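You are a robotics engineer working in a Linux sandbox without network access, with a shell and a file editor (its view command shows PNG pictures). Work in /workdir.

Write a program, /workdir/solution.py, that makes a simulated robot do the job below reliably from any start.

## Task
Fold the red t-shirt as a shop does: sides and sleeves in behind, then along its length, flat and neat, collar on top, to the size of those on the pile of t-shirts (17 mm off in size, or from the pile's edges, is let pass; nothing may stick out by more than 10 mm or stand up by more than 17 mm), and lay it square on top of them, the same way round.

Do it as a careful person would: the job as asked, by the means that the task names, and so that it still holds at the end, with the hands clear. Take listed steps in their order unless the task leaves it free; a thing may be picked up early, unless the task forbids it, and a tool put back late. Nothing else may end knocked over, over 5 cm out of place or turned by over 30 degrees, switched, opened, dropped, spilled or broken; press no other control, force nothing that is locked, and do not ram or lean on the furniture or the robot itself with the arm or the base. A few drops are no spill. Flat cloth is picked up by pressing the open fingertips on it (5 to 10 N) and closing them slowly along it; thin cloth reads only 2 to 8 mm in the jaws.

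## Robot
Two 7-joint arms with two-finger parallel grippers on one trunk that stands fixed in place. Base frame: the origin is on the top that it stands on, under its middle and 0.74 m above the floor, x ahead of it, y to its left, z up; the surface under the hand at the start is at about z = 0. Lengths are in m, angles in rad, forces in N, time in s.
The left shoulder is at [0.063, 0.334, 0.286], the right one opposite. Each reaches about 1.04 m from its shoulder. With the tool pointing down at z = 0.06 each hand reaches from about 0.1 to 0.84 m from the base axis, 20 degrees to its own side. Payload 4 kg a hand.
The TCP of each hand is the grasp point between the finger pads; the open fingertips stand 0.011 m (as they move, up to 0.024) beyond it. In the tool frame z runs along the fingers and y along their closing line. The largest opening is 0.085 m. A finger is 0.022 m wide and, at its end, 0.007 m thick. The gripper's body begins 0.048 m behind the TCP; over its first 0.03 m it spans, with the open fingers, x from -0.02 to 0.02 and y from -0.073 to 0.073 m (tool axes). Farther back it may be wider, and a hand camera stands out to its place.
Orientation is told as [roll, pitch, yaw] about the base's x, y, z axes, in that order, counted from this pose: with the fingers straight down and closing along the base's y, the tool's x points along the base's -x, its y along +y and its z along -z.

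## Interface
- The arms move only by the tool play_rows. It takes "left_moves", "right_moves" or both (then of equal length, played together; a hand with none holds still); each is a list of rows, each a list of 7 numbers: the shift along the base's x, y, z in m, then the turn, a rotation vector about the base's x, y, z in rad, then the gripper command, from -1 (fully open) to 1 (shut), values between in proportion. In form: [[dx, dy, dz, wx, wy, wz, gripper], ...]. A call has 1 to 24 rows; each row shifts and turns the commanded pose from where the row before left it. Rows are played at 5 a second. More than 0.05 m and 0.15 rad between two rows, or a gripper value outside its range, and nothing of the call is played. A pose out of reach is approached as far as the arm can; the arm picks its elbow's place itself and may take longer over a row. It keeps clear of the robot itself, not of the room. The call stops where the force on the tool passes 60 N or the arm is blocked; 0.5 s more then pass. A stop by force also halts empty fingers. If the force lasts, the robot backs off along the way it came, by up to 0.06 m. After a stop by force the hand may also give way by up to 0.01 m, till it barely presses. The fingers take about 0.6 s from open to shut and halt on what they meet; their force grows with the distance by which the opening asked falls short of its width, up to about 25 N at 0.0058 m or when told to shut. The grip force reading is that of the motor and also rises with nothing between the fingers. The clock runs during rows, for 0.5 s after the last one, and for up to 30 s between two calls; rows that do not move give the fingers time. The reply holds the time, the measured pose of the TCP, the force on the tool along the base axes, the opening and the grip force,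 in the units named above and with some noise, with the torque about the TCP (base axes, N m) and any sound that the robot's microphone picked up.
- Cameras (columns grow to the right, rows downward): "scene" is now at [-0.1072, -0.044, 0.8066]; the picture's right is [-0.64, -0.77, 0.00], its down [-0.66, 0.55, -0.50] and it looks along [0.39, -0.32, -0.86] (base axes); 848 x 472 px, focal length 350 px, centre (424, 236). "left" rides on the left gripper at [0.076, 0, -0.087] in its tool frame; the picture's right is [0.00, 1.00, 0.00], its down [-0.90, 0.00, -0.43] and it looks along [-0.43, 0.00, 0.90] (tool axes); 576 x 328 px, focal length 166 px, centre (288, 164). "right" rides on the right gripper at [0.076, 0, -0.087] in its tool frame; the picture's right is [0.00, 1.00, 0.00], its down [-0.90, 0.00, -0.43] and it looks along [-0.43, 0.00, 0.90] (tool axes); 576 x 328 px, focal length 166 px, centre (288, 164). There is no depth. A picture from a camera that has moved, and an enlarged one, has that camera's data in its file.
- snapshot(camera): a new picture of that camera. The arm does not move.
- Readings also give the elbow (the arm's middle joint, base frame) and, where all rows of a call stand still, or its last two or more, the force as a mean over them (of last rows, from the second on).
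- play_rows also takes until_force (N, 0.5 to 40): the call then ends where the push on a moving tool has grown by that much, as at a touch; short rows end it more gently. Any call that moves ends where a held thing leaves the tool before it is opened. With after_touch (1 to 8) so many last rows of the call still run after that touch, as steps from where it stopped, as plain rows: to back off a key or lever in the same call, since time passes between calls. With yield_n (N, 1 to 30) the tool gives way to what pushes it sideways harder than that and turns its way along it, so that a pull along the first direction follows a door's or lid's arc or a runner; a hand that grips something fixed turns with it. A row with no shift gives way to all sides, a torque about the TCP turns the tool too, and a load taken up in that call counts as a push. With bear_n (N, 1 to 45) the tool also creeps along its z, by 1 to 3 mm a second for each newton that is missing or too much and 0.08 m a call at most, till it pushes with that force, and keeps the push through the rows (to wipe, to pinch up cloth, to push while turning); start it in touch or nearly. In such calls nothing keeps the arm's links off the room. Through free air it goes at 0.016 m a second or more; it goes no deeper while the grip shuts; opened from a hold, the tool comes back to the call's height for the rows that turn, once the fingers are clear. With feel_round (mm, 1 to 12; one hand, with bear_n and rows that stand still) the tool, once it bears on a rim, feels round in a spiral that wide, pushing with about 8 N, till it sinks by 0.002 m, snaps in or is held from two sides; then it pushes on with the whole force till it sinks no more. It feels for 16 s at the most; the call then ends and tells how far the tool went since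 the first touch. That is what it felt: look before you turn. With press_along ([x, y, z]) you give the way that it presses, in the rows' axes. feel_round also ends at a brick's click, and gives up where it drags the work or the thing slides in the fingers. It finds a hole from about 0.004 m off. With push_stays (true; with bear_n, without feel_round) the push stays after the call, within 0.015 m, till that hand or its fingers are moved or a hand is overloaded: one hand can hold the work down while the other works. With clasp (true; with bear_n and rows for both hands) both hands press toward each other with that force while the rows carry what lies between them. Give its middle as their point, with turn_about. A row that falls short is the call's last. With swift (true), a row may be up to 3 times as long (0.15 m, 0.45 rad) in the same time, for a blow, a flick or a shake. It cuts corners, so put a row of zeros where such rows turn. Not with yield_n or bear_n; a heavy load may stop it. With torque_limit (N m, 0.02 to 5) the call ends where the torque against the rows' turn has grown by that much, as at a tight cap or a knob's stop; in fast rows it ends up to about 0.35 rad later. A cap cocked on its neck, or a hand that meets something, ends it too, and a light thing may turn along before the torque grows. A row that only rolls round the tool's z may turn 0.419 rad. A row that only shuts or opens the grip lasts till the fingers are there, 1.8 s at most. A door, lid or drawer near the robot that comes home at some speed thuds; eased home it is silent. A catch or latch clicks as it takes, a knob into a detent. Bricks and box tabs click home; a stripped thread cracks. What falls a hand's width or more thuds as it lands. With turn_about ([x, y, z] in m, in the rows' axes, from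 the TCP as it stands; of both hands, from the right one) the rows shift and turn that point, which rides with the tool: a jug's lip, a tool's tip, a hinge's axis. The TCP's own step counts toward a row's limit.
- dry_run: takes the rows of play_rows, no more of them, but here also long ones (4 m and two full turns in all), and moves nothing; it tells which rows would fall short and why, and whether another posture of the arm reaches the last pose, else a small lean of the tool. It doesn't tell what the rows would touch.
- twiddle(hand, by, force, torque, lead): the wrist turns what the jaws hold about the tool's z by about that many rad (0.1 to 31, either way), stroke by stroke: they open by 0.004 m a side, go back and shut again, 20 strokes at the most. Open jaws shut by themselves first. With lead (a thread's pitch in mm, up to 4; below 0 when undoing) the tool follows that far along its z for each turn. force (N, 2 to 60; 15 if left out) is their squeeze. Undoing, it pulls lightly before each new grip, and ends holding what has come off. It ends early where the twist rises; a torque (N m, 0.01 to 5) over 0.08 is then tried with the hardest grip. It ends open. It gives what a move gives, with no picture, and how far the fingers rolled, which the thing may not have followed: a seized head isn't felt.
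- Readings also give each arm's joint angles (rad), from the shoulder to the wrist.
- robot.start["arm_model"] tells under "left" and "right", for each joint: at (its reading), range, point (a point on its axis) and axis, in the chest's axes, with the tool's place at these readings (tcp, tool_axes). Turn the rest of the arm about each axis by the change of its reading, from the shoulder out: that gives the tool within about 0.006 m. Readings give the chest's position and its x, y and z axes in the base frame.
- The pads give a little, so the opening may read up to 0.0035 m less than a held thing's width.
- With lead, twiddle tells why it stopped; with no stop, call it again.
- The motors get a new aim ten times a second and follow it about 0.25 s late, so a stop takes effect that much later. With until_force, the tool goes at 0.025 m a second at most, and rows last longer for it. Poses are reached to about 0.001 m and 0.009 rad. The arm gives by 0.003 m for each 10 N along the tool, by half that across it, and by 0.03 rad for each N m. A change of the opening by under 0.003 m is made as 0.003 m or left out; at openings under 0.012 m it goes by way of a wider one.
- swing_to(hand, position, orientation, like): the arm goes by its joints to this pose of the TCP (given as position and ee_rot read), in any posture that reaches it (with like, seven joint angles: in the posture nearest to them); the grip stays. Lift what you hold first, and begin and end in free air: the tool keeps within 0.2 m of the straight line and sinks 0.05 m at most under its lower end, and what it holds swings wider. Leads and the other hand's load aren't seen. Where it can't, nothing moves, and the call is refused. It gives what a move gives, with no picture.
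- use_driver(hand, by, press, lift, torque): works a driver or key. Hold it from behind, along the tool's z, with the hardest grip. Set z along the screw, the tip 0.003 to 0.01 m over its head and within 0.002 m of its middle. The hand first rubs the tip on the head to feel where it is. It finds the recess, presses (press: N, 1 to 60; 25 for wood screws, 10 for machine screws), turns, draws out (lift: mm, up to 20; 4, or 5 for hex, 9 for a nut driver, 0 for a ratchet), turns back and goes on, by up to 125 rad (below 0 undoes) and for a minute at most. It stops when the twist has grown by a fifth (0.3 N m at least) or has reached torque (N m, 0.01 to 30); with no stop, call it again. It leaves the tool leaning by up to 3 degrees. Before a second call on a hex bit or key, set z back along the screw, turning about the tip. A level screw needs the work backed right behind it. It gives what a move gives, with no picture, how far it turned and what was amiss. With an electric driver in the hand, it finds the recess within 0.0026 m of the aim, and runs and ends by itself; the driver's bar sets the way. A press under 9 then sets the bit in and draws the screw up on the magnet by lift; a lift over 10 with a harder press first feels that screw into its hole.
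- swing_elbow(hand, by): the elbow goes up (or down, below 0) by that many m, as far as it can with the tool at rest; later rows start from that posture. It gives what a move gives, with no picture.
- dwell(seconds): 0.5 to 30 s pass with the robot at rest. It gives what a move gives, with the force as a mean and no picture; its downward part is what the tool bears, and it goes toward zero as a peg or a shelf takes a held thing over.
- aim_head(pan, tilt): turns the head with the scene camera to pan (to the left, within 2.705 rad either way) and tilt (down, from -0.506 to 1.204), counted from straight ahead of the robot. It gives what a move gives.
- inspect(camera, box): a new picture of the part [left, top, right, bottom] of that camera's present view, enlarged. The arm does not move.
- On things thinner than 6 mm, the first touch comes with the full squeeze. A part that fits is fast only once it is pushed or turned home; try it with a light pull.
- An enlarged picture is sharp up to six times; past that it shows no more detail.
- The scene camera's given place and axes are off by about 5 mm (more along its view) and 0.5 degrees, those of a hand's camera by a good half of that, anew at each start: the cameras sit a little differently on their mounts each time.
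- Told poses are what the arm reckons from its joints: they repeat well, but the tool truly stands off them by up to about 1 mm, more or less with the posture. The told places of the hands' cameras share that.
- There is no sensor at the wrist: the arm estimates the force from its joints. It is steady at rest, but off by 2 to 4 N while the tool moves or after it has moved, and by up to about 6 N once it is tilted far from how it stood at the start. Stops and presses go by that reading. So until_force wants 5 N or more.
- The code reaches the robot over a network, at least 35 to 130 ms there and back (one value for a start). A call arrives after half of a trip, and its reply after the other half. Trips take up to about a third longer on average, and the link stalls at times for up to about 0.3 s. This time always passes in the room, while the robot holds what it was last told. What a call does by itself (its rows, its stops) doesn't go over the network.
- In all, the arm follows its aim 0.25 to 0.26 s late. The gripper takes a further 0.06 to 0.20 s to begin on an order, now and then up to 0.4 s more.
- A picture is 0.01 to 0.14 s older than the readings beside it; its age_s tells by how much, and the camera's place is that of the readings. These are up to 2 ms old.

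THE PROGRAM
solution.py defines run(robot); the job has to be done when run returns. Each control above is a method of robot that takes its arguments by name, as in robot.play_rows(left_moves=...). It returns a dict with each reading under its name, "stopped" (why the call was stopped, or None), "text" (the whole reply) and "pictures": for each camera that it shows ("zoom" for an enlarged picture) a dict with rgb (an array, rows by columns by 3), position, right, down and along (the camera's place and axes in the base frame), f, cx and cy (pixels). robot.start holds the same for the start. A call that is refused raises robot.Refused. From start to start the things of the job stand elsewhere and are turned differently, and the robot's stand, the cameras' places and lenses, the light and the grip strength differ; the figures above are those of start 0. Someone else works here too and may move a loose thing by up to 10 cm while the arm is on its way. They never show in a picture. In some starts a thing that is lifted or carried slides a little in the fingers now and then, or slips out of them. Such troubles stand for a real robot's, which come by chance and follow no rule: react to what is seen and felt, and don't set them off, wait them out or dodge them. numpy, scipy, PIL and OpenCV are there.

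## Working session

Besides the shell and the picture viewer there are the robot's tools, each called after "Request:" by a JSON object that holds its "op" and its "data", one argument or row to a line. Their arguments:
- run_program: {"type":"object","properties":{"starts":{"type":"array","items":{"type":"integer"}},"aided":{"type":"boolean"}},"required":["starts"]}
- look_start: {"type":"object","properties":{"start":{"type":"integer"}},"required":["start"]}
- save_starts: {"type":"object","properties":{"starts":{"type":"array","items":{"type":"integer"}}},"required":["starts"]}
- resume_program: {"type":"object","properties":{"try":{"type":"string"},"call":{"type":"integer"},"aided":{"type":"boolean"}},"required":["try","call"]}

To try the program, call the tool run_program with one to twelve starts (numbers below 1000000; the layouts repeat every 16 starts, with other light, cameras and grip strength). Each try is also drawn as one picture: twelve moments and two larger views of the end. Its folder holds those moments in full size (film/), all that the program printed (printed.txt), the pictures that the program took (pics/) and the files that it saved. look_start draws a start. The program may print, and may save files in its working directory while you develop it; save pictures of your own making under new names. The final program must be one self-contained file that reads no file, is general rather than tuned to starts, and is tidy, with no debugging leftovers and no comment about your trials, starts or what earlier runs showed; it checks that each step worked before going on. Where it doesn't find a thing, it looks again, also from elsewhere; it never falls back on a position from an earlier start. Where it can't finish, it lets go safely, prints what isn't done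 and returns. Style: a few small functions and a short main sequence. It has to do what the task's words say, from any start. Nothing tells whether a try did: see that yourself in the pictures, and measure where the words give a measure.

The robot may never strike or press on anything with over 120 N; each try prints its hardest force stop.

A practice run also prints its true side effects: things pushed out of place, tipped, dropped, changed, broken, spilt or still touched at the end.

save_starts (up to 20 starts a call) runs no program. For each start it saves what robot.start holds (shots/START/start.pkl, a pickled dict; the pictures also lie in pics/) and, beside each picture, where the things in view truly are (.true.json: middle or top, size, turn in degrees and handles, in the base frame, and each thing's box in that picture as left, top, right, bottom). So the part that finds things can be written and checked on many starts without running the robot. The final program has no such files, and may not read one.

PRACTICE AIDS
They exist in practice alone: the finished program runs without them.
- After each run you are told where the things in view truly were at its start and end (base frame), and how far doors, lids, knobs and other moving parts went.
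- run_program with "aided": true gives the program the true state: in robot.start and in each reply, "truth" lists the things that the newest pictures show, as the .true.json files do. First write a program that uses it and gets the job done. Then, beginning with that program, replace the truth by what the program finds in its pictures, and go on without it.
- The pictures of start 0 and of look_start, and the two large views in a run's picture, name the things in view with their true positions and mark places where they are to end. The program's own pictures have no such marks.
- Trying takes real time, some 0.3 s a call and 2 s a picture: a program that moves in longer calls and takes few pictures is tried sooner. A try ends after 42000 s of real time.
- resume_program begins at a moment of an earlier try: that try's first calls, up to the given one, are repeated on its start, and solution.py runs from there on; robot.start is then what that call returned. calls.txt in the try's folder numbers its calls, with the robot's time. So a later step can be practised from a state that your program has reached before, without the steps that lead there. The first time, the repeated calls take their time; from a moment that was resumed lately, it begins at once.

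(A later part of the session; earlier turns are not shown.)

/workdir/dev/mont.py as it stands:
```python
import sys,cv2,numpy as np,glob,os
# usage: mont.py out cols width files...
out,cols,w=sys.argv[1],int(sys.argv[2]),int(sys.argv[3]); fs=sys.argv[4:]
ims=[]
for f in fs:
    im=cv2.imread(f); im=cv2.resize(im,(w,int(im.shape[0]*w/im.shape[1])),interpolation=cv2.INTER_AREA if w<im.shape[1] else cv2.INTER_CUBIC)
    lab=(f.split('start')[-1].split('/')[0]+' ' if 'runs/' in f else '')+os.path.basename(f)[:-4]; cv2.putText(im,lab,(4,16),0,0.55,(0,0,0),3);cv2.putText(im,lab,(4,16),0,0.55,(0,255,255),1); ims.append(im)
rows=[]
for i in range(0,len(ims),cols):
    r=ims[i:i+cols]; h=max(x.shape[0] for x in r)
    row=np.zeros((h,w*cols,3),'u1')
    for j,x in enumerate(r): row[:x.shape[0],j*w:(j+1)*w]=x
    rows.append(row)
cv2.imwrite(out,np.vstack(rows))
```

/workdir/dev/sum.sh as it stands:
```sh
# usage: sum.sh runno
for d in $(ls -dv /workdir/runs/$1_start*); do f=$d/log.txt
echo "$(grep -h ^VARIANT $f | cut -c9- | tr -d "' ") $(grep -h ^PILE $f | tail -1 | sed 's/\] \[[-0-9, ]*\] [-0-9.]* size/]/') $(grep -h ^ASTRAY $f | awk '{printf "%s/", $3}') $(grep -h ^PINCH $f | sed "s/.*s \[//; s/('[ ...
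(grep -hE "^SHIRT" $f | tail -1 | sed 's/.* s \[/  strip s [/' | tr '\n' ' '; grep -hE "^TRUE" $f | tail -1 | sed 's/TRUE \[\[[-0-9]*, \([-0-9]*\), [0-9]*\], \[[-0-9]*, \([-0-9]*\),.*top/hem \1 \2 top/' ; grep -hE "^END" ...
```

Request:
{"op": "run_program", "data": {
  "starts": [240,241,242,243,244,245,246,248,249,252,253,255],
  "aided": true
}}

```text
start 240: the program ran to its end; ended at 166 s after 87 calls; force stops 0; side effects: none; picture: runs/022_start240/film.png
truly, at the start (base frame, m): red t-shirt middle [0.347, -0.293, 0.002], its own corners (two of the hem, then the upper outer ends) [[0.567, -0.474, 0.002], [0.589, -0.142, 0.002], [0.249, -0.033, 0.003], [0.216, -0.537, 0.003]], the middle of its top edge [0.144, -0.279, 0.002], 100% lying open; folded blue t-shirt middle [0.461, 0.163, 0.031], turned 63.0 degrees; folded green t-shirt middle [0.452, 0.159, 0.01], turned 60.0 degrees
truly, at the end (base frame, m): red t-shirt middle [0.466, 0.158, 0.054], its own corners (two of the hem, then the upper outer ends) [[0.374, 0.17, 0.047], [0.39, 0.214, 0.051], [0.422, 0.159, 0.049], [0.443, 0.221, 0.061]], the middle of its top edge [0.366, 0.207, 0.049], 28% lying open; label feeder middle [0.389, 0.63, 0.038], turned 90.0 degrees; green tea box middle [0.49, 0.754, 0.022], turned 93.0 degrees; folded blue t-shirt middle [0.461, 0.163, 0.031], turned 63.0 degrees; folded green t-shirt middle [0.452, 0.159, 0.01], turned 60.0 degrees
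Done: the shirt lies folded on the pile

start 241: the program ran to its end; ended at 172 s after 87 calls; force stops 0; side effects: none; picture: runs/022_start241/film.png
truly, at the start (base frame, m): red t-shirt middle [0.339, -0.294, 0.002], its own corners (two of the hem, then the upper outer ends) [[0.578, -0.449, 0.002], [0.562, -0.117, 0.002], [0.212, -0.048, 0.003], [0.237, -0.552, 0.002]], the middle of its top edge [0.136, -0.304, 0.002], 100% lying open; folded blue t-shirt middle [0.414, 0.156, 0.031], turned 83.0 degrees; folded green t-shirt middle [0.404, 0.16, 0.01], turned 80.0 degrees
truly, at the end (base frame, m): red t-shirt middle [0.427, 0.154, 0.054], its own corners (two of the hem, then the upper outer ends) [[0.35, 0.141, 0.055], [0.349, 0.191, 0.05], [0.375, 0.141, 0.047], [0.383, 0.208, 0.059]], the middle of its top edge [0.31, 0.164, 0.043], 28% lying open; label feeder middle [0.389, 0.63, 0.038], turned 90.0 degrees; folded blue t-shirt middle [0.414, 0.156, 0.031], turned 83.0 degrees; folded green t-shirt middle [0.404, 0.16, 0.01], turned 80.0 degrees
Done: the shirt lies folded on the pile

start 242: the program ran to its end; ended at 152 s after 76 calls; force stops 0; side effects: none; picture: runs/022_start242/film.png
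truly, at the start (base frame, m): red t-shirt middle [0.345, -0.289, 0.002], its own corners (two of the hem, then the upper outer ends) [[0.589, -0.435, 0.002], [0.562, -0.103, 0.002], [0.21, -0.047, 0.003], [0.252, -0.55, 0.003]], the middle of its top edge [0.143, -0.306, 0.002], 100% lying open; folded blue t-shirt middle [0.335, 0.178, 0.031], turned 119.0 degrees; folded green t-shirt middle [0.329, 0.174, 0.01], turned 117.0 degrees
truly, at the end (base frame, m): red t-shirt middle [0.343, 0.187, 0.054], its own corners (two of the hem, then the upper outer ends) [[0.272, 0.117, 0.047], [0.267, 0.153, 0.046], [0.318, 0.115, 0.055], [0.297, 0.206, 0.056]], the middle of its top edge [0.249, 0.131, 0.043], 26% lying open; label feeder middle [0.389, 0.63, 0.038], turned 90.0 degrees; folded blue t-shirt middle [0.335, 0.178, 0.031], turned 119.0 degrees; folded green t-shirt middle [0.329, 0.174, 0.01], turned 117.0 degrees
Done: the shirt lies folded on the pile

start 243: the program ran to its end; ended at 147 s after 76 calls; force stops 0; side effects: none; picture: runs/022_start243/film.png
truly, at the start (base frame, m): red t-shirt middle [0.351, -0.307, 0.002], its own corners (two of the hem, then the upper outer ends) [[0.569, -0.49, 0.002], [0.594, -0.158, 0.002], [0.256, -0.046, 0.003], [0.217, -0.549, 0.003]], the middle of its top edge [0.149, -0.291, 0.002], 100% lying open; folded blue t-shirt middle [0.486, 0.166, 0.031], turned 99.0 degrees; folded green t-shirt middle [0.475, 0.155, 0.01], turned 96.0 degrees
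truly, at the end (base frame, m): red t-shirt middle [0.497, 0.169, 0.054], its own corners (two of the hem, then the upper outer ends) [[0.406, 0.109, 0.045], [0.404, 0.169, 0.047], [0.452, 0.147, 0.046], [0.451, 0.211, 0.056]], the middle of its top edge [0.387, 0.149, 0.043], 27% lying open; label feeder middle [0.389, 0.63, 0.038], turned 90.0 degrees; folded blue t-shirt middle [0.486, 0.166, 0.031], turned 99.0 degrees; folded green t-shirt middle [0.475, 0.155, 0.01], turned 96.0 degrees
Done: the shirt lies folded on the pile

start 244: the program ran to its end; ended at 182 s after 96 calls; force stops 0; side effects: none; picture: runs/022_start244/film.png
truly, at the start (base frame, m): red t-shirt middle [0.345, -0.322, 0.002], its own corners (two of the hem, then the upper outer ends) [[0.545, -0.525, 0.002], [0.601, -0.197, 0.002], [0.274, -0.054, 0.003], [0.189, -0.551, 0.003]], the middle of its top edge [0.145, -0.288, 0.002], 100% lying open; folded blue t-shirt middle [0.427, 0.151, 0.031], turned 105.0 degrees; folded green t-shirt middle [0.418, 0.138, 0.01], turned 102.0 degrees
truly, at the end (base frame, m): red t-shirt middle [0.431, 0.154, 0.054], its own corners (two of the hem, then the upper outer ends) [[0.343, 0.094, 0.051], [0.33, 0.154, 0.046], [0.395, 0.101, 0.051], [0.386, 0.191, 0.058]], the middle of its top edge [0.326, 0.123, 0.045], 27% lying open; label feeder middle [0.389, 0.63, 0.038], turned 90.0 degrees; green tea box middle [0.49, 0.754, 0.022], turned 93.0 degrees; folded blue t-shirt middle [0.427, 0.151, 0.031], turned 105.0 degrees; folded green t-shirt middle [0.418, 0.138, 0.01], turned 102.0 degrees
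Looking again: the shirt was moved
Done: the shirt lies folded on the pile

start 245: the program ran to its end; ended at 141 s after 76 calls; force stops 0; side effects: none; picture: runs/022_start245/film.png
truly, at the start (base frame, m): red t-shirt middle [0.404, -0.284, 0.002], its own corners (two of the hem, then the upper outer ends) [[0.606, -0.485, 0.002], [0.659, -0.156, 0.002], [0.331, -0.017, 0.003], [0.251, -0.515, 0.003]], the middle of its top edge [0.204, -0.252, 0.002], 100% lying open; folded blue t-shirt middle [0.491, 0.138, 0.031], turned 109.0 degrees; folded green t-shirt middle [0.482, 0.128, 0.01], turned 107.0 degrees
truly, at the end (base frame, m): red t-shirt middle [0.501, 0.143, 0.055], its own corners (two of the hem, then the upper outer ends) [[0.421, 0.085, 0.046], [0.423, 0.113, 0.056], [0.479, 0.075, 0.051], [0.444, 0.186, 0.059]], the middle of its top edge [0.405, 0.111, 0.043], 25% lying open; folded blue t-shirt middle [0.491, 0.138, 0.031], turned 109.0 degrees; folded green t-shirt middle [0.482, 0.128, 0.01], turned 107.0 degrees
Done: the shirt lies folded on the pile

start 246: the program ran to its end; ended at 185 s after 100 calls; force stops 0; side effects: none; picture: runs/022_start246/film.png
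truly, at the start (base frame, m): red t-shirt middle [0.335, -0.295, 0.002], its own corners (two of the hem, then the upper outer ends) [[0.578, -0.444, 0.002], [0.553, -0.112, 0.002], [0.202, -0.053, 0.003], [0.24, -0.556, 0.003]], the middle of its top edge [0.133, -0.311, 0.002], 100% lying open; folded blue t-shirt middle [0.368, 0.201, 0.031], turned 120.0 degrees; folded green t-shirt middle [0.362, 0.196, 0.01], turned 118.0 degrees
truly, at the end (base frame, m): red t-shirt middle [0.382, 0.229, 0.054], its own corners (two of the hem, then the upper outer ends) [[0.319, 0.173, 0.046], [0.3, 0.19, 0.046], [0.356, 0.168, 0.054], [0.325, 0.242, 0.055]], the middle of its top edge [0.287, 0.176, 0.043], 27% lying open; label feeder middle [0.389, 0.63, 0.038], turned 90.0 degrees; folded blue t-shirt middle [0.371, 0.218, 0.031], turned 117.0 degrees; folded green t-shirt middle [0.363, 0.202, 0.01], turned 117.0 degrees
Not done: the shirt is folded on the pile, but it is not square on the pile and a side sticks out

start 248: the program ran to its end; ended at 164 s after 128 calls; force stops 0; side effects: none; picture: runs/022_start248/film.png
truly, at the start (base frame, m): red t-shirt middle [0.355, -0.166, 0.002], its own corners (two of the hem, then the upper outer ends) [[0.64, -0.148, 0.002], [0.429, 0.11, 0.002], [0.107, -0.043, 0.003], [0.426, -0.433, 0.003]], the middle of its top edge [0.198, -0.294, 0.002], 100% lying open; white wash basket middle [0.495, -0.679, 0.033], turned 135.0 degrees; folded blue t-shirt middle [0.179, 0.203, 0.031], turned 140.0 degrees; folded green t-shirt middle [0.176, 0.189, 0.01], turned 138.0 degrees
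truly, at the end (base frame, m): red t-shirt middle [0.182, 0.214, 0.053], its own corners (two of the hem, then the upper outer ends) [[0.143, 0.105, 0.046], [0.071, 0.188, 0.046], [0.165, 0.16, 0.049], [0.116, 0.204, 0.055]], the middle of its top edge [0.124, 0.123, 0.045], 28% lying open; folded blue t-shirt middle [0.179, 0.203, 0.031], turned 140.0 degrees; folded green t-shirt middle [0.176, 0.189, 0.01], turned 138.0 degrees
Not done: the shirt is folded on the pile, but it is not the size of the pile and it is not square on the pile and a side sticks out

start 249: the program ran to its end; ended at 187 s after 98 calls; force stops 0; side effects: none; picture: runs/022_start249/film.png
truly, at the start (base frame, m): red t-shirt middle [0.368, -0.26, 0.002], its own corners (two of the hem, then the upper outer ends) [[0.588, -0.441, 0.002], [0.61, -0.109, 0.002], [0.27, 0.0, 0.003], [0.237, -0.504, 0.003]], the middle of its top edge [0.165, -0.246, 0.002], 100% lying open; folded blue t-shirt middle [0.341, 0.177, 0.031], turned 123.0 degrees; folded green t-shirt middle [0.336, 0.172, 0.01], turned 120.0 degrees; white wash basket middle [0.07, -0.73, 0.033], turned 90.0 degrees
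truly, at the end (base frame, m): red t-shirt middle [0.357, 0.177, 0.054], its own corners (two of the hem, then the upper outer ends) [[0.289, 0.107, 0.05], [0.28, 0.135, 0.055], [0.331, 0.107, 0.055], [0.3, 0.181, 0.06]], the middle of its top edge [0.27, 0.118, 0.043], 27% lying open; label feeder middle [0.389, 0.63, 0.038], turned 90.0 degrees; green tea box middle [0.49, 0.754, 0.022], turned 93.0 degrees; folded blue t-shirt middle [0.351, 0.169, 0.031], turned 125.0 degrees; folded green t-shirt middle [0.343, 0.165, 0.01], turned 121.0 degrees
Not done: the shirt is folded on the pile, but a side sticks out

start 252: the program ran to its end; ended at 234 s after 107 calls; force stops 0; side effects: none; picture: runs/022_start252/film.png
truly, at the start (base frame, m): red t-shirt middle [0.35, -0.293, 0.002], its own corners (two of the hem, then the upper outer ends) [[0.592, -0.444, 0.002], [0.57, -0.112, 0.002], [0.219, -0.049, 0.003], [0.252, -0.553, 0.003]], the middle of its top edge [0.147, -0.307, 0.002], 100% lying open; folded blue t-shirt middle [0.31, 0.196, 0.031], turned 115.0 degrees; folded green t-shirt middle [0.302, 0.19, 0.01], turned 113.0 degrees
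truly, at the end (base frame, m): red t-shirt middle [0.297, -0.033, 0.007], its own corners (two of the hem, then the upper outer ends) [[0.508, 0.022, 0.002], [0.494, 0.093, 0.002], [0.162, 0.057, 0.002], [0.169, -0.047, 0.001]], the middle of its top edge [0.112, -0.095, 0.002], 54% lying open; folded green t-shirt middle [0.302, 0.19, 0.01], turned 113.0 degrees; folded blue t-shirt middle [0.31, 0.196, 0.031], turned 115.0 degrees; succulent middle [-0.035, 0.21, 0.053], turned -70.0 degrees
Looking again: forced slip
Not done: the folds would not hold

start 253: the program ran to its end; ended at 148 s after 76 calls; force stops 0; side effects: none; picture: runs/022_start253/film.png
truly, at the start (base frame, m): red t-shirt middle [0.348, -0.299, 0.002], its own corners (two of the hem, then the upper outer ends) [[0.589, -0.451, 0.002], [0.568, -0.119, 0.002], [0.218, -0.055, 0.003], [0.249, -0.558, 0.003]], the middle of its top edge [0.145, -0.312, 0.002], 100% lying open; folded blue t-shirt middle [0.344, 0.191, 0.031], turned 91.0 degrees; folded green t-shirt middle [0.334, 0.186, 0.01], turned 89.0 degrees
truly, at the end (base frame, m): red t-shirt middle [0.356, 0.19, 0.054], its own corners (two of the hem, then the upper outer ends) [[0.263, 0.161, 0.049], [0.259, 0.218, 0.047], [0.315, 0.154, 0.051], [0.318, 0.229, 0.055]], the middle of its top edge [0.25, 0.182, 0.044], 26% lying open; label feeder middle [0.389, 0.63, 0.038], turned 90.0 degrees; folded blue t-shirt middle [0.345, 0.191, 0.031], turned 91.0 degrees; folded green t-shirt middle [0.334, 0.186, 0.01], turned 89.0 degrees
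Done: the shirt lies folded on the pile

start 255: the program ran to its end; ended at 152 s after 76 calls; force stops 0; side effects: none; picture: runs/022_start255/film.png
truly, at the start (base frame, m): red t-shirt middle [0.362, -0.275, 0.002], its own corners (two of the hem, then the upper outer ends) [[0.566, -0.474, 0.002], [0.616, -0.145, 0.002], [0.286, -0.009, 0.003], [0.211, -0.507, 0.003]], the middle of its top edge [0.161, -0.245, 0.002], 100% lying open; folded blue t-shirt middle [0.332, 0.177, 0.031], turned 76.0 degrees; folded green t-shirt middle [0.323, 0.178, 0.01], turned 74.0 degrees
truly, at the end (base frame, m): red t-shirt middle [0.347, 0.172, 0.054], its own corners (two of the hem, then the upper outer ends) [[0.262, 0.155, 0.048], [0.254, 0.201, 0.053], [0.287, 0.15, 0.052], [0.317, 0.216, 0.055]], the middle of its top edge [0.238, 0.194, 0.043], 26% lying open; label feeder middle [0.389, 0.63, 0.038], turned 90.0 degrees; folded blue t-shirt middle [0.332, 0.177, 0.031], turned 76.0 degrees; folded green t-shirt middle [0.323, 0.178, 0.01], turned 74.0 degrees
Done: the shirt lies folded on the pile
```

```bash
cd /workdir && bash dev/sum.sh 022; python dev/mont.py /tmp/m.png 4 1400 $(for k in 240 241 242 243 244 245 246 248 249 253 255; do echo runs/022_start$k/end1.png; done) runs/022_start252/shirt4.png
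```

```text
2400{SPREAD:(0.014,0.006)} PILE [[1,0],0.4] [181,220,38] 0/0/0/0/ 5.1,5.1|4.5,4.8|8.4,8.7|
  strip s [-159,281] L [99,97,95,95,93,89] R [-89,-85,-83,-81,-79,-75] hem -11 31 top 0.027
  1 box [-115,115,-103,99] W 202 L [95,97,97,95,91,89] R [-101,-101,-99,-97,-91,-89] over [8,12] hem [-81,-36],[-88,15] neck [-105,-4] top 0.073 pile [-1,0]
  2 box [-113,115,-97,93] W 190 L [89,89,87,93,91,89] R [-91,-95,-95,-95,-89,-87] over [4,6] hem [-82,-33],[-87,13] neck [-106,-4] top 0.075 pile [-1,0]
      1 PRINT Done: the shirt lies folded on the pile
2411{SPREAD:(0.02,0.004)} PILE [[0,1],0.7] [181,222,37] 0/0/0/0/ 3.6,5.6|4.4,5.6|7.6,8.8|
  strip s [-159,281] L [97,97,95,93,91,91] R [-87,-81,-79,-79,-77,-77] hem -5 24 top 0.026
  1 box [-115,117,-101,103] W 204 L [101,103,97,95,91,85] R [-97,-101,-97,-95,-91,-87] over [13,11] hem [-62,-26],[-69,28] neck [-104,-5] top 0.072 pile [0,-1]
  2 box [-117,119,-93,97] W 190 L [93,97,93,93,91,85] R [-81,-89,-87,-93,-89,-87] over [7,4] hem [-62,-22],[-69,27] neck [-104,-4] top 0.074 pile [0,-1]
      1 PRINT Done: the shirt lies folded on the pile
2422{SPREAD:(0.02,0.01)} PILE [[2,-1],1.0] [181,222,40] 0/0/0/0/ 3.6,4.7|4.7,4.3|8.6,8.3|
  strip s [-157,281] L [81,81,83,85,85,83] R [-83,-83,-83,-85,-85,-85] hem -21 17 top 0.026
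  1 box [-113,115,-83,97] W 180 L [95,95,95,91,87,85] R [-83,-83,-81,-81,-81,-83] over [7,2] hem [-87,-21],[-73,13] neck [-100,3] top 0.073 pile [-2,1]
      1 PRINT Done: the shirt lies folded on the pile
2433{SPREAD:(0.014,0.006)} PILE [[1,0],0.3] [181,220,35] 0/0/0/0/ 3.6,5.2|5.6,4.9|8.5,8.5|
  strip s [-157,277] L [89,87,89,89,87,87] R [-87,-85,-85,-85,-85,-81] hem -24 20 top 0.024
  1 box [-111,115,-91,97] W 188 L [97,97,95,93,89,85] R [-87,-91,-89,-87,-83,-83] over [7,4] hem [-89,-43],[-81,16] neck [-101,-1] top 0.072 pile [-1,0]
      1 PRINT Done: the shirt lies folded on the pile
2444{SPREAD:(0.02,0.004),shift_shirt:1} PILE [[1,-1],0.4] [179,218,40] 1/0/0/0/0/ 3.6,3.6|3.6,3.6|7.6,6.8|
  strip s [-159,283] L [93,89,87,87,87,85] R [-91,-85,-85,-85,-85,-85] hem -20 14 top 0.024
  1 box [-117,111,-93,105] W 198 L [103,103,97,93,87,83] R [-91,-91,-93,-89,-85,-83] over [16,4] hem [-97,-32],[-93,31] neck [-106,1] top 0.07 pile [-1,1]
  2 box [-121,109,-93,97] W 190 L [95,97,95,93,87,83] R [-91,-91,-93,-89,-87,-83] over [8,4] hem [-97,-32],[-94,29] neck [-106,1] top 0.073 pile [-1,1]
      1 NOTE FORCED shift_shirt
      1 PRINT Done: the shirt lies folded on the pile
      1 PRINT Looking again: the shirt was moved
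2455{SPREAD:(0.02,0.004)} PILE [[0,0],0.8] [180,219,36] 0/0/0/0/ 3.6,4.0|4.0,4.0|6.8,8.4|
  strip s [-163,278] L [87,83,83,83,83,81] R [-91,-87,-87,-87,-85,-87] hem -22 3 top 0.024
  1 box [-107,113,-89,93] W 182 L [89,91,91,89,85,83] R [-85,-87,-89,-83,-83,-81] over [3,4] hem [-84,-26],[-73,0] neck [-90,4] top 0.074 pile [0,0]
      1 PRINT Done: the shirt lies folded on the pile
2466{SPREAD:(0.02,0.01),shift_pile:[0.04,-0.04]} PILE [[1,0],1.2] [180,220,35] 0/0/0/1/ 4.5,3.6|3.9,3.6|7.6,7.6|
  strip s [-157,281] L [87,85,83,85,85,83] R [-87,-87,-85,-85,-87,-87] hem -23 8 top 0.025
  1 box [-113,117,-91,105] W 196 L [103,105,99,93,87,83] R [-91,-91,-87,-83,-83,-83] over [15,4] hem [-73,-17],[-82,6] neck [-101,1] top 0.075 pile [-6,-4]
  2 box [-113,123,-109,87] W 196 L [83,85,83,81,77,75] R [-107,-107,-101,-95,-93,-91] over [6,19] hem [-69,-33],[-80,-10] neck [-98,-17] top 0.075 pile [-3,-15]
  3 box [-105,127,-77,119] W 196 L [85,119,111,105,99,91] R [-73,-77,-75,-73,-73,-77] over [29,2] hem [-62,-2],[-70,22] neck [-88,17] top 0.075 pile [6,9]
      1 NOTE FORCED shift_pile
      1 PRINT Not done: the shirt is folded on the pile,but it is not square on the pile and a side sticks out
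2488{SPREAD:(0.014,0.006)} PILE [[0,0],0.6] [184,220,36] 0/0/0/0/ 4.9,4.6|3.8,3.8|8.8,8.8|
  strip s [-163,281] L [101,97,97,93,93,93] R [-85,-83,-85,-83,-83,-81] hem -16 25 top 0.023
  1 box [-107,119,-99,139] W 238 L [97,133,135,67,135,119] R [-97,-99,-95,-89,-83,-83] over [47,7] hem [-98,-34],[-80,74] neck [-97,-8] top 0.076 pile [0,0]
  2 box [-107,115,-101,131] W 232 L [95,125,123,131,117,109] R [-99,-99,-95,-89,-85,-83] over [39,9] hem [-98,-34],[-80,74] neck [-97,-8] top 0.076 pile [0,0]
  3 box [-109,115,-99,125] W 224 L [95,123,121,77,115,109] R [-97,-99,-95,-89,-85,-85] over [33,7] hem [-98,-34],[-80,74] neck [-97,-8] top 0.076 pile [0,0]
      1      ! left hand out of reach,approached as far as the arm can: row 1 (row 1: joint 4 at its end (1 is at the shoulder); short by 0.006 m and 0.07 rad)
      1      ! left hand out of reach,approached as far as the arm can: row 1 (row 1: joint 4 at its end (1 is at the shoulder); short by 0.008 m and 0.017 rad)
      1      ! left hand out of reach,approached as far as the arm can: row 1 (row 1: joint 4 at its end (1 is at the shoulder); short by 0.01 m and 0.052 rad)
      1      ! left hand out of reach,approached as far as the arm can: row 1 (row 1: joint 4 at its end (1 is at the shoulder); short by 0.01 m and 0.122 rad)
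      1      ! left hand out of reach,approached as far as the arm can: row 1 (row 1: joint 4 at its end (1 is at the shoulder); short by 0.019 m and 0.122 rad)
      2      ! left hand out of reach,approached as far as the arm can: row 1 (row 1: joint 4 at its end (1 is at the shoulder); short by 0.024 m and 0.122 rad)
      3      ! left hand out of reach,approached as far as the arm can: row 1 (row 1: joint 4 at its end (1 is at the shoulder); short by 0.025 m and 0.122 rad)
      1      ! left hand out of reach,approached as far as the arm can: row 1 (row 1: the arm would meet the robot's body; short by 0.021 m and 0.105 rad)
      2      ! left hand out of reach,approached as far as the arm can: row 1 (row 1: the arm would meet the robot's body; short by 0.024 m and 0.122 rad)
      1      ! left hand out of reach,approached as far as the arm can: row 1 (row 1: the arm would meet the robot's body; short by 0.036 m and 0.087 rad)
      1      ! left hand out of reach,approached as far as the arm can: row 1 (row 1: the arm would meet the robot's body; short by 0.037 m and 0.087 rad)
      1      ! left hand out of reach,approached as far as the arm can: row 1 (row 1: the arm would meet the robot's body; short by 0.04 m and 0.122 rad)
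      1      ! left hand out of reach,approached as far as the arm can: row 2 (row 2: the arm would meet the robot's body; short by 0.024 m and 0.122 rad)
      1      ! left hand out of reach,approached as far as the arm can: row 3 (row 3: joint 4,7 at its end (1 is at the shoulder); short by 0.011 m and 0.07 rad)
      1      ! right hand out of reach,approached as far as the arm can: row 1 (row 1: the arm would meet the other arm; short by 0.015 m and 0.035 rad)
      1 LEAN 0.32
      1 LEAN 0.38
      1 PRINT Not done: the shirt is folded on the pile,but it is not the size of the pile and it is not square on the pile and a side sticks out
2499{SPREAD:(0.02,0.01)} PILE [[0,-1],0.7] [182,222,37] 0/0/0/0/ 4.8,3.6|4.4,4.8|8.4,8.0|
  strip s [-163,279] L [89,87,87,87,87,85] R [-89,-85,-83,-83,-83,-81] hem -35 18 top 0.025
  1 box [-113,113,-91,105] W 196 L [105,103,99,93,89,83] R [-91,-91,-89,-83,-85,-85] over [14,4] hem [-86,-14],[-78,16] neck [-93,7] top 0.075 pile [0,1]
  2 box [-111,119,-111,81] W 192 L [81,81,81,79,75,71] R [-105,-109,-105,-101,-99,-99] over [2,20] hem [-81,-33],[-73,-3] neck [-89,-12] top 0.076 pile [4,-14]
  3 box [-111,119,-105,85] W 190 L [83,85,83,79,77,73] R [-97,-101,-95,-95,-97,-97] over [3,14] hem [-82,-29],[-74,0] neck [-92,-9] top 0.076 pile [4,-11]
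      1 PRINT Not done: the shirt is folded on the pile,but a side sticks out
25212{SPREAD:(0.014,0.006),slip_left_side:(left,1)} PILE [[-1,1],0.9] [181,222,34] 0/0/0/0/0/0/0/0/ 4.6,4.6|5.7,3.4|3.4,5.3|3.0,4.2|6.1,5.3|4.9,3.4|4.9,4.6|4.2,4.6|
  strip s [-165,277] L [87,121,95,97,99,103] R [-159,-243,-165,-167,-169,-171] hem -167 87 top 0.026
      1 NOTE FORCED slip_left_side
      1 PRINT Looking again: forced slip
      1 PRINT Not done: the folds would not hold
25313{SPREAD:(0.02,0.004)} PILE [[1,-3],0.7] [179,218,39] 0/0/0/0/ 3.9,3.9|3.9,4.4|8.3,8.3|
  strip s [-161,277] L [91,89,89,89,89,87] R [-89,-85,-83,-83,-81,-85] hem -18 21 top 0.024
  1 box [-107,113,-95,95] W 190 L [93,95,93,87,85,81] R [-93,-93,-95,-93,-89,-85] over [6,5] hem [-83,-25],[-85,32] neck [-95,-4] top 0.076 pile [0,3]
      1 PRINT Done: the shirt lies folded on the pile
25515{SPREAD:(0.02,0.01)} PILE [[1,-1],0.9] [182,222,33] 0/0/0/0/ 4.8,4.4|4.1,4.4|8.8,8.8|
  strip s [-159,279] L [81,81,81,83,83,81] R [-89,-87,-85,-85,-85,-85] hem -25 5 top 0.025
  1 box [-111,125,-97,95] W 192 L [95,95,91,87,85,85] R [-91,-95,-95,-87,-83,-81] over [6,6] hem [-65,-36],[-83,7] neck [-97,-4] top 0.071 pile [-1,1]
      1 PRINT Done: the shirt lies folded on the pile
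```

View /tmp/m.png

```text
read_image /tmp/m.png failed: ret.returncode=1, ret.stderr=b'convert: the picture is 5600x4200 pixels; each side may be at most 4096\n'
```

```bash
cd /workdir && cat dev/mont.py; python dev/mont.py /tmp/m.png 4 340 $(for k in 240 241 242 243 244 245 246 248 249 253 255; do echo runs/022_start$k/end1.png; done) runs/022_start252/shirt4.png
```

```text
import sys,cv2,numpy as np,glob,os
# usage: mont.py out cols width files...
out,cols,w=sys.argv[1],int(sys.argv[2]),int(sys.argv[3]); fs=sys.argv[4:]
ims=[]
for f in fs:
    im=cv2.imread(f); im=cv2.resize(im,(w,int(im.shape[0]*w/im.shape[1])),interpolation=cv2.INTER_AREA if w<im.shape[1] else cv2.INTER_CUBIC)
    lab=(f.split('start')[-1].split('/')[0]+' ' if 'runs/' in f else '')+os.path.basename(f)[:-4]; cv2.putText(im,lab,(4,16),0,0.55,(0,0,0),3);cv2.putText(im,lab,(4,16),0,0.55,(0,255,255),1); ims.append(im)
rows=[]
for i in range(0,len(ims),cols):
    r=ims[i:i+cols]; h=max(x.shape[0] for x in r)
    row=np.zeros((h,w*cols,3),'u1')
    for j,x in enumerate(r): row[:x.shape[0],j*w:(j+1)*w]=x
    rows.append(row)
cv2.imwrite(out,np.vstack(rows))
```

View /tmp/m.png

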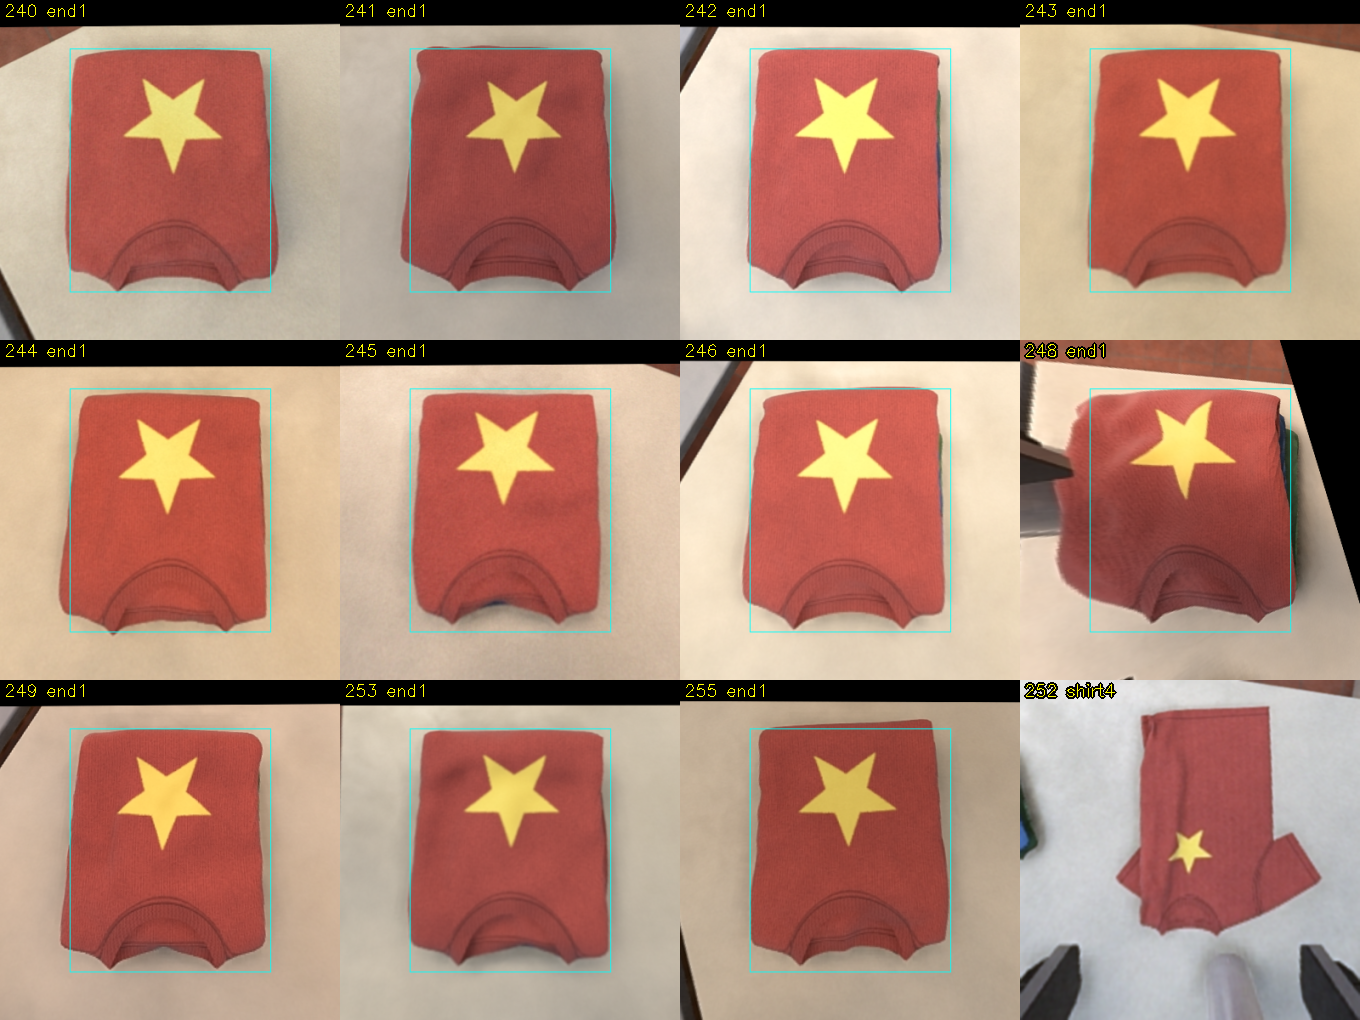

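```bash
cd /workdir && awk '/^SHIRT/{n++} n>=3' runs/022_start248/log.txt | grep -vE "dry_run|snapshot" | sed 's/ F \[[^]]*\]//; s/, /,/g; s/out of reach,approached as far as the arm can//; s/\[ *[0-9]*s t=/[/' | cut -c1-150 | head -95; python dev/mont.py /tmp/m.png 2 640 runs/022_start248/film/0[7-9]*.png runs/022_start248/side.png
```

```text
SHIRT [222,-75] 39.2 s [-165,279] L [93,93,93,93,91,89] R [-147,-253,-201,-159,-157,-155]
TRUE [[284,-154,2],[272,21,5],[-69,-52,3],[-60,-249,3]] neck [-152,-1] top 0.021
#31 [57.1] play_rows pinch<fold_side  
     l [471,27,100] [-2.46,0.0,0.0] gap 0.0399 0.1 q [0.9,0.7,0.4,1.6,-0.3,1.0,-1.1]
     r [190,-207,100] [-2.46,0.0,-0.24] gap 0.0403 0.0 q [0.8,0.2,0.1,2.4,-0.0,0.8,-0.0]
ASTRAY redness 0
#34 [59.4] play_rows pinch<fold_side  
     l [470,26,8] [-2.46,0.0,0.0] gap 0.0399 0.0 q [0.9,0.8,0.4,1.6,-0.4,0.8,-1.0]
     r [189,-210,11] [-2.45,0.0,-0.24] gap 0.0403 0.0 q [0.8,0.5,0.0,2.5,-0.1,0.4,0.0]
#35 [67.4] play_rows pinch<fold_side  
     l [472,25,2] [-2.46,0.01,-0.0] gap 0.0038 6.9 q [0.9,0.8,0.4,1.6,-0.4,0.7,-1.0]
     r [189,-209,5] [-2.45,0.0,-0.23] gap 0.0038 10.5 q [0.7,0.6,0.0,2.5,-0.1,0.3,0.0]
PINCH right_side 8.0s [('l',3.8,7),('r',3.8,10)]
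#36 [72.2] play_rows carry<carry  
     l [473,24,8] [-2.46,-0.01,0.01] gap 0.0038 7.1 q [0.9,0.8,0.4,1.6,-0.4,0.8,-1.0]
     r [192,-214,12] [-2.46,-0.0,-0.25] gap 0.0038 11.3 q [0.7,0.5,-0.0,2.5,-0.0,0.4,-0.0]
#37 [74.4] play_rows let_go<fold_side  
     l [479,17,67] [-2.46,-0.02,0.0] gap 0.0199 0.1 q [0.9,0.8,0.4,1.5,-0.3,0.9,-1.0]
     r [198,-221,71] [-2.46,0.0,-0.24] gap 0.0199 0.1 q [0.7,0.3,-0.0,2.4,0.0,0.6,-0.0]
#38 [78.1] play_rows picture_from_above<look  
     l [500,478,249] [3.14,0.0,0.0] gap 0.0851 0.1 q [-0.1,0.4,0.4,1.5,-0.2,1.3,0.5]
     r [151,167,266] [-2.26,0.0,0.0] gap 0.0851 0.0 q [1.3,0.5,-0.2,1.3,0.1,1.4,-0.6]
PILE [[0,0],0.6] [179,203] 140.6 size [184,220,36]
#40 [81.0] play_rows picture_from_above<look  
     l [499,304,248] [3.14,0.0,0.0] gap 0.0851 0.1 q [0.3,0.3,0.3,1.6,-0.1,1.3,0.1]
     r [279,-25,409] [-2.45,-0.0,-0.0] gap 0.0851 0.1 q [0.9,0.2,-0.0,1.3,0.0,1.7,-0.3]
SHIRT [232,-92] 40.8 s [-163,281] L [101,97,97,93,93,93] R [-85,-83,-85,-83,-83,-81]
TRUE [[282,-16,2],[274,25,1],[-67,-42,1],[-60,53,4]] neck [-149,1] top 0.023
#42 [90.7] play_rows fold_onto_pile<fold_onto_pile  
     l [193,40,250] [-0.86,-0.0,-0.09] gap 0.0851 0.1 q [-0.7,-0.4,-1.4,1.9,-0.5,1.2,-2.8]
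     r [351,-144,252] [2.28,0.01,-0.08] gap 0.0851 0.2 q [0.7,0.1,0.2,1.8,-0.1,1.2,-1.3]
LEAN 0.38
#58 [95.8] play_rows pinch<fold_onto_pile  
     l [236,-9,102] [-0.85,0.0,0.22] gap 0.07 0.0 q [-1.4,-0.9,-1.9,1.7,-0.8,1.4,-2.6]
     r [308,-93,100] [2.28,-0.0,-0.38] gap 0.07 0.0 q [0.5,0.4,0.2,2.1,-0.6,0.8,-0.8]
ASTRAY redness 0
#61 [97.3] play_rows pinch<fold_onto_pile  
     l [236,-9,7] [-0.86,0.0,0.22] gap 0.07 0.1 q [-1.5,-1.0,-2.1,1.8,-0.9,1.2,-2.5]
     r [307,-93,9] [2.28,0.0,-0.38] gap 0.07 0.0 q [0.5,0.7,0.1,2.2,-0.8,0.6,-0.6]
#62 [102.2] play_rows pinch<fold_onto_pile  
     l [238,-10,6] [-0.86,-0.0,0.21] gap 0.0088 21.5 q [-1.5,-1.0,-2.1,1.8,-0.9,1.2,-2.5]
     r [308,-93,8] [2.29,0.0,-0.38] gap 0.0088 35.4 q [0.4,0.7,0.1,2.2,-0.8,0.6,-0.6]
PINCH onto_pile 4.9s [('l',8.8,22),('r',8.8,35)]
#63 [106.6] play_rows carry<carry  
     l [239,-13,253] [-0.87,0.0,0.23] gap 0.0084 20.4 q [-1.4,-0.7,-1.8,1.5,-0.6,1.7,-2.7]
     r [303,-88,253] [2.28,0.0,-0.38] gap 0.0084 34.3 q [0.6,0.2,0.2,1.9,-0.4,1.3,-1.1]
#64 [109.8] play_rows carry<carry  
     l [72,148,256] [-0.69,-0.0,0.3] gap 0.0084 20.5 q [-0.6,-0.6,-1.1,2.0,-0.5,1.7,-2.8]
     r [147,89,258] [2.45,-0.0,-0.46] gap 0.0084 34.8 q [1.0,0.2,-0.1,1.8,-0.5,1.1,-1.5]
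ASTRAY blueness 0
#67 [112.0] dwell fold_onto_pile<fold_onto_pile  
     l [72,148,256] [-0.69,-0.0,0.3] gap 0.0084 20.6 q [-0.6,-0.6,-1.1,2.0,-0.5,1.7,-2.8]
     r [147,88,258] [2.45,-0.0,-0.46] gap 0.0084 34.4 q [1.0,0.2,-0.1,1.8,-0.5,1.1,-1.5]
#68 [116.1] play_rows carry<carry  
     l [185,297,58] [-0.69,-0.08,0.34] gap 0.0084 21.0 q [-2.0,-0.7,-1.9,2.5,-0.6,0.9,-1.8]
     r [269,226,58] [2.45,0.0,-0.46] gap 0.0088 34.4 q [0.9,0.9,-0.0,1.4,-0.6,0.9,-1.3]
#69 [118.0] play_rows let_go<fold_onto_pile  
     l [191,304,118] [-0.69,-0.08,0.34] gap 0.0255 0.0 q [-1.8,-0.6,-1.7,2.4,-0.4,1.0,-2.0]
     r [275,234,118] [2.46,0.0,-0.46] gap 0.0248 0.0 q [1.0,0.8,0.0,1.3,-0.5,1.1,-1.4]
LEAN 0.32
#83 [122.0] play_rows pat_flat<neaten  
     l [182,317,98] [-0.69,-0.08,0.3] gap 0.0 26.3 q [-1.9,-0.5,-1.7,2.5,-0.4,0.9,-1.9]
     r [290,228,97] [2.46,0.0,-0.4] gap 0.0 29.9 q [1.0,0.8,0.0,1.3,-0.5,1.0,-1.4]
#84 [123.9] play_rows pat_flat<neaten  
     l [182,317,96] [-0.68,-0.08,0.3] gap 0.0 26.1 q [-1.9,-0.5,-1.7,2.5,-0.4,0.9,-1.9]
     r [291,228,97] [2.45,-0.0,-0.4] gap 0.0 29.5 q [1.0,0.8,0.0,1.3,-0.5,1.0,-1.4]
#85 [127.9] play_rows pat_flat<neaten  
     l [137,263,100] [-0.69,0.11,0.37] gap 0.0497 0.1 q [-1.9,-0.3,-2.5,2.5,-0.1,0.8,-3.1]
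     r [219,195,99] [2.46,0.0,-0.4] gap 0.0504 0.1 q [1.0,0.7,-0.0,1.6,-0.5,0.9,-1.4]
#86 [129.8] play_rows pat_flat<neaten  
     l [137,263,99] [-0.69,0.1,0.35] gap 0.0497 0.0 q [-1.8,-0.3,-2.4,2.5,-0.1,0.8,-3.0]
     r [219,196,99] [2.45,0.0,-0.4] gap 0.0504 0.0 q [1.0,0.7,0.0,1.6,-0.5,0.9,-1.4]
#87 [130.8] play_rows pat_flat<neaten  
     l [164,241,99] [-0.69,-0.0,0.24] gap 0.0497 0.1 q [-1.8,-0.2,-2.3,2.5,-0.2,0.8,-2.8]
     r [245,174,99] [2.46,0.0,-0.4] gap 0.0504 0.0 q [1.0,0.7,-0.0,1.6,-0.5,0.9,-1.3]
#88 [132.8] play_rows pat_flat<neaten  
     l [164,241,99] [-0.69,-0.0,0.23] gap 0.0497 0.0 q [-1.8,-0.2,-2.2,2.5,-0.2,0.8,-2.7]
     r [246,174,99] [2.45,-0.0,-0.39] gap 0.0504 0.1 q [1.0,0.7,0.0,1.6,-0.5,0.9,-1.3]
#89 [133.8] play_rows pat_flat<neaten  
     l [129,198,101] [-0.69,0.01,0.25] gap 0.0497 0.0 q [-1.5,-0.3,-2.2,2.4,-0.3,0.8,-2.9]
     r [211,132,101] [2.45,-0.0,-0.4] gap 0.0504 0.1 q [1.0,0.6,-0.0,1.8,-0.6,0.8,-1.3]
#90 [135.8] play_rows pat_flat<neaten  
     l [128,199,101] [-0.68,-0.01,0.24] gap 0.0497 0.1 q [-1.3,-0.4,-1.9,2.4,-0.4,0.9,-2.7]
     r [211,132,102] [2.46,0.0,-0.4] gap 0.0504 0.0 q [1.0,0.6,-0.0,1.8,-0.5,0.8,-1.3]
#91 [136.6] play_rows pat_flat<neaten  
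     l [104,220,101] [-0.69,0.08,0.29] gap 0.0497 0.1 q [-1.1,-0.4,-1.8,2.5,-0.4,0.9,-2.8]
     r [185,153,101] [2.46,-0.0,-0.4] gap 0.0504 0.1 q [1.0,0.6,-0.0,1.8,-0.5,0.8,-1.3]
#92 [138.5] play_rows pat_flat<neaten  
     l [102,220,101] [-0.69,0.08,0.3] gap 0.0497 0.1 q [-1.1,-0.5,-1.7,2.5,-0.5,1.0,-2.7]
     r [184,153,101] [2.45,-0.0,-0.4] gap 0.0504 0.1 q [1.0,0.6,-0.0,1.8,-0.6,0.8,-1.4]
#93 [140.0] play_rows picture_from_above<look_at_packet  
     l [121,234,109] [-0.81,0.1,0.26] gap 0.0536 0.0 q [-1.0,-0.5,-1.6,2.5,-0.4,0.9,-2.6]
     r [183,155,113] [2.59,0.01,-0.38] gap 0.0532 0.1 q [1.0,0.6,-0.0,1.7,-0.5,0.9,-1.3]
     ! left hand : row 2 (row 2: the arm would meet the robot's body; short by 0.024 m and 0.122 rad)
#95 [141.4] play_rows picture_from_above<look_at_packet  
```

View /tmp/m.png

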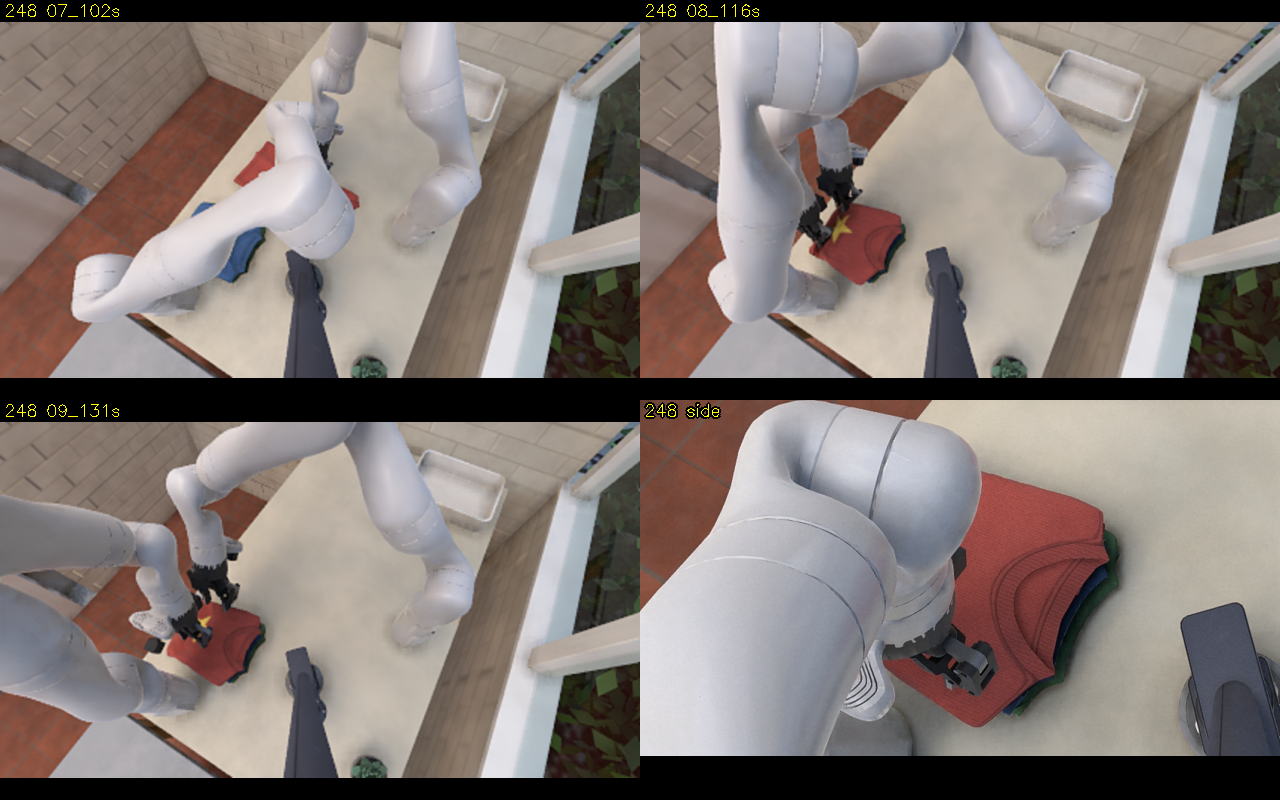

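```bash
cd /workdir && for k in 246 249 240 244; do echo == $k; grep -A2 "tuck_in" runs/022_start$k/log.txt | grep -E "^     [lr]" | sed -n '3,6p' | sed 's/ gap.*//; s/, /,/g'; done; grep -E "^(SHIRT|TRUE|NOTE|PINCH)" runs/022_start252/log.txt | sed 's/, /,/g' | cut -c1-150 | head -24; python dev/mont.py /tmp/m.png 4 330 runs/022_start252/shirt{1,2,3,8}.png runs/022_start24{0,1,4}/end2.png runs/022_start246/end2.png
```

```text
== 246
     l [244,301,29] [-1.03,-0.24,-0.04] F [-0.7,-0.1,1.0]
     r [433,104,235] [2.11,-0.0,-0.08] F [-1.9,-1.1,3.3]
     l [255,284,38] [-1.03,-0.18,-0.02] F [-0.1,-1.1,-1.3]
     r [433,104,235] [2.11,-0.0,-0.08] F [-2.0,-1.2,3.4]
== 249
     l [210,264,31] [-0.99,-0.38,-0.03] F [-1.1,-0.9,2.0]
     r [408,77,237] [2.15,0.0,-0.08] F [0.4,0.1,0.2]
     l [221,249,39] [-0.99,-0.28,0.02] F [-0.5,-2.1,-0.1]
     r [408,77,237] [2.15,0.0,-0.08] F [0.4,0.1,0.3]
== 240
     l [491,312,33] [-2.04,0.0,-0.07] F [0.7,-0.2,-0.3]
     r [343,59,32] [1.1,-0.0,-0.06] F [-0.1,0.8,-0.1]
     l [482,295,40] [-2.04,0.0,-0.06] F [-1.4,-2.1,0.5]
     r [351,76,41] [1.11,0.0,-0.06] F [-0.1,-0.3,1.0]
== 244
     l [331,274,34] [-1.3,-0.0,-0.06] F [-0.1,0.6,0.9]
     r [460,35,240] [1.84,-0.0,-0.08] F [0.6,1.1,1.6]
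     l [337,255,42] [-1.3,0.0,-0.06] F [0.5,0.7,0.2]
     r [460,35,240] [1.84,-0.0,-0.08] F [0.6,1.2,1.7]
SHIRT [303,-296] 3.6 s [-169,277] L [153,251,165,165,165,165] R [-151,-251,-165,-165,-163,-165]
TRUE [[279,-166,2],[278,167,2],[-68,252,3],[-67,-253,3]] neck [-156,-1] top 0.008
PINCH left_side 8.0s [('l',4.6,10),('r',4.6,9)]
NOTE FORCED slip_left_side
SHIRT [296,-267] 6.3 s [-165,273] L [83,151,95,93,89,93] R [-151,-247,-161,-159,-157,-155]
TRUE [[281,-154,4],[268,67,1],[-59,149,2],[-65,-249,2]] neck [-151,3] top 0.029
PINCH left_side 7.8s [('l',5.7,7),('r',3.4,6)]
SHIRT [293,-219] 8.9 s [-165,275] L [97,139,97,97,91,91] R [-153,-251,-163,-161,-159,-155]
TRUE [[281,-156,4],[265,50,2],[-64,138,2],[-65,-251,3]] neck [-153,1] top 0.026
SHIRT [293,-220] 8.7 s [-165,274] L [97,137,97,97,89,89] R [-153,-251,-201,-161,-157,-155]
TRUE [[282,-155,4],[265,51,2],[-64,139,2],[-64,-251,3]] neck [-153,1] top 0.026
PINCH left_side 8.1s [('l',3.4,35),('r',5.3,7)]
SHIRT [286,-174] 10.5 s [-165,275] L [99,121,95,95,91,89] R [-155,-249,-163,-161,-161,-159]
TRUE [[281,-159,3],[267,43,2],[-69,125,2],[-67,-250,3]] neck [-152,3] top 0.026
SHIRT [286,-174] 10.3 s [-165,275] L [97,121,95,95,89,89] R [-153,-249,-163,-161,-159,-157]
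TRUE [[282,-157,3],[266,45,2],[-70,125,2],[-66,-250,3]] neck [-152,2] top 0.026
PINCH left_side 8.4s [('l',3.0,35),('r',4.2,7)]
SHIRT [279,-140] 13.0 s [-167,273] L [93,127,95,93,91,89] R [-159,-243,-165,-169,-169,-169]
TRUE [[273,-168,12],[259,87,9],[-66,125,2],[-76,-247,3]] neck [-151,7] top 0.027
PINCH left_side 8.0s [('l',6.1,8),('r',5.3,5)]
SHIRT [270,-107] 12.7 s [-165,273] L [87,123,97,99,97,95] R [-161,-243,-167,-167,-167,-167]
TRUE [[274,-165,13],[260,89,12],[-68,123,2],[-75,-249,3]] neck [-150,3] top 0.029
PINCH left_side 4.4s [('l',4.9,34),('r',3.4,35)]
SHIRT [261,-75] 13.3 s [-165,277] L [87,123,97,95,97,99] R [-161,-241,-165,-167,-169,-171]
```

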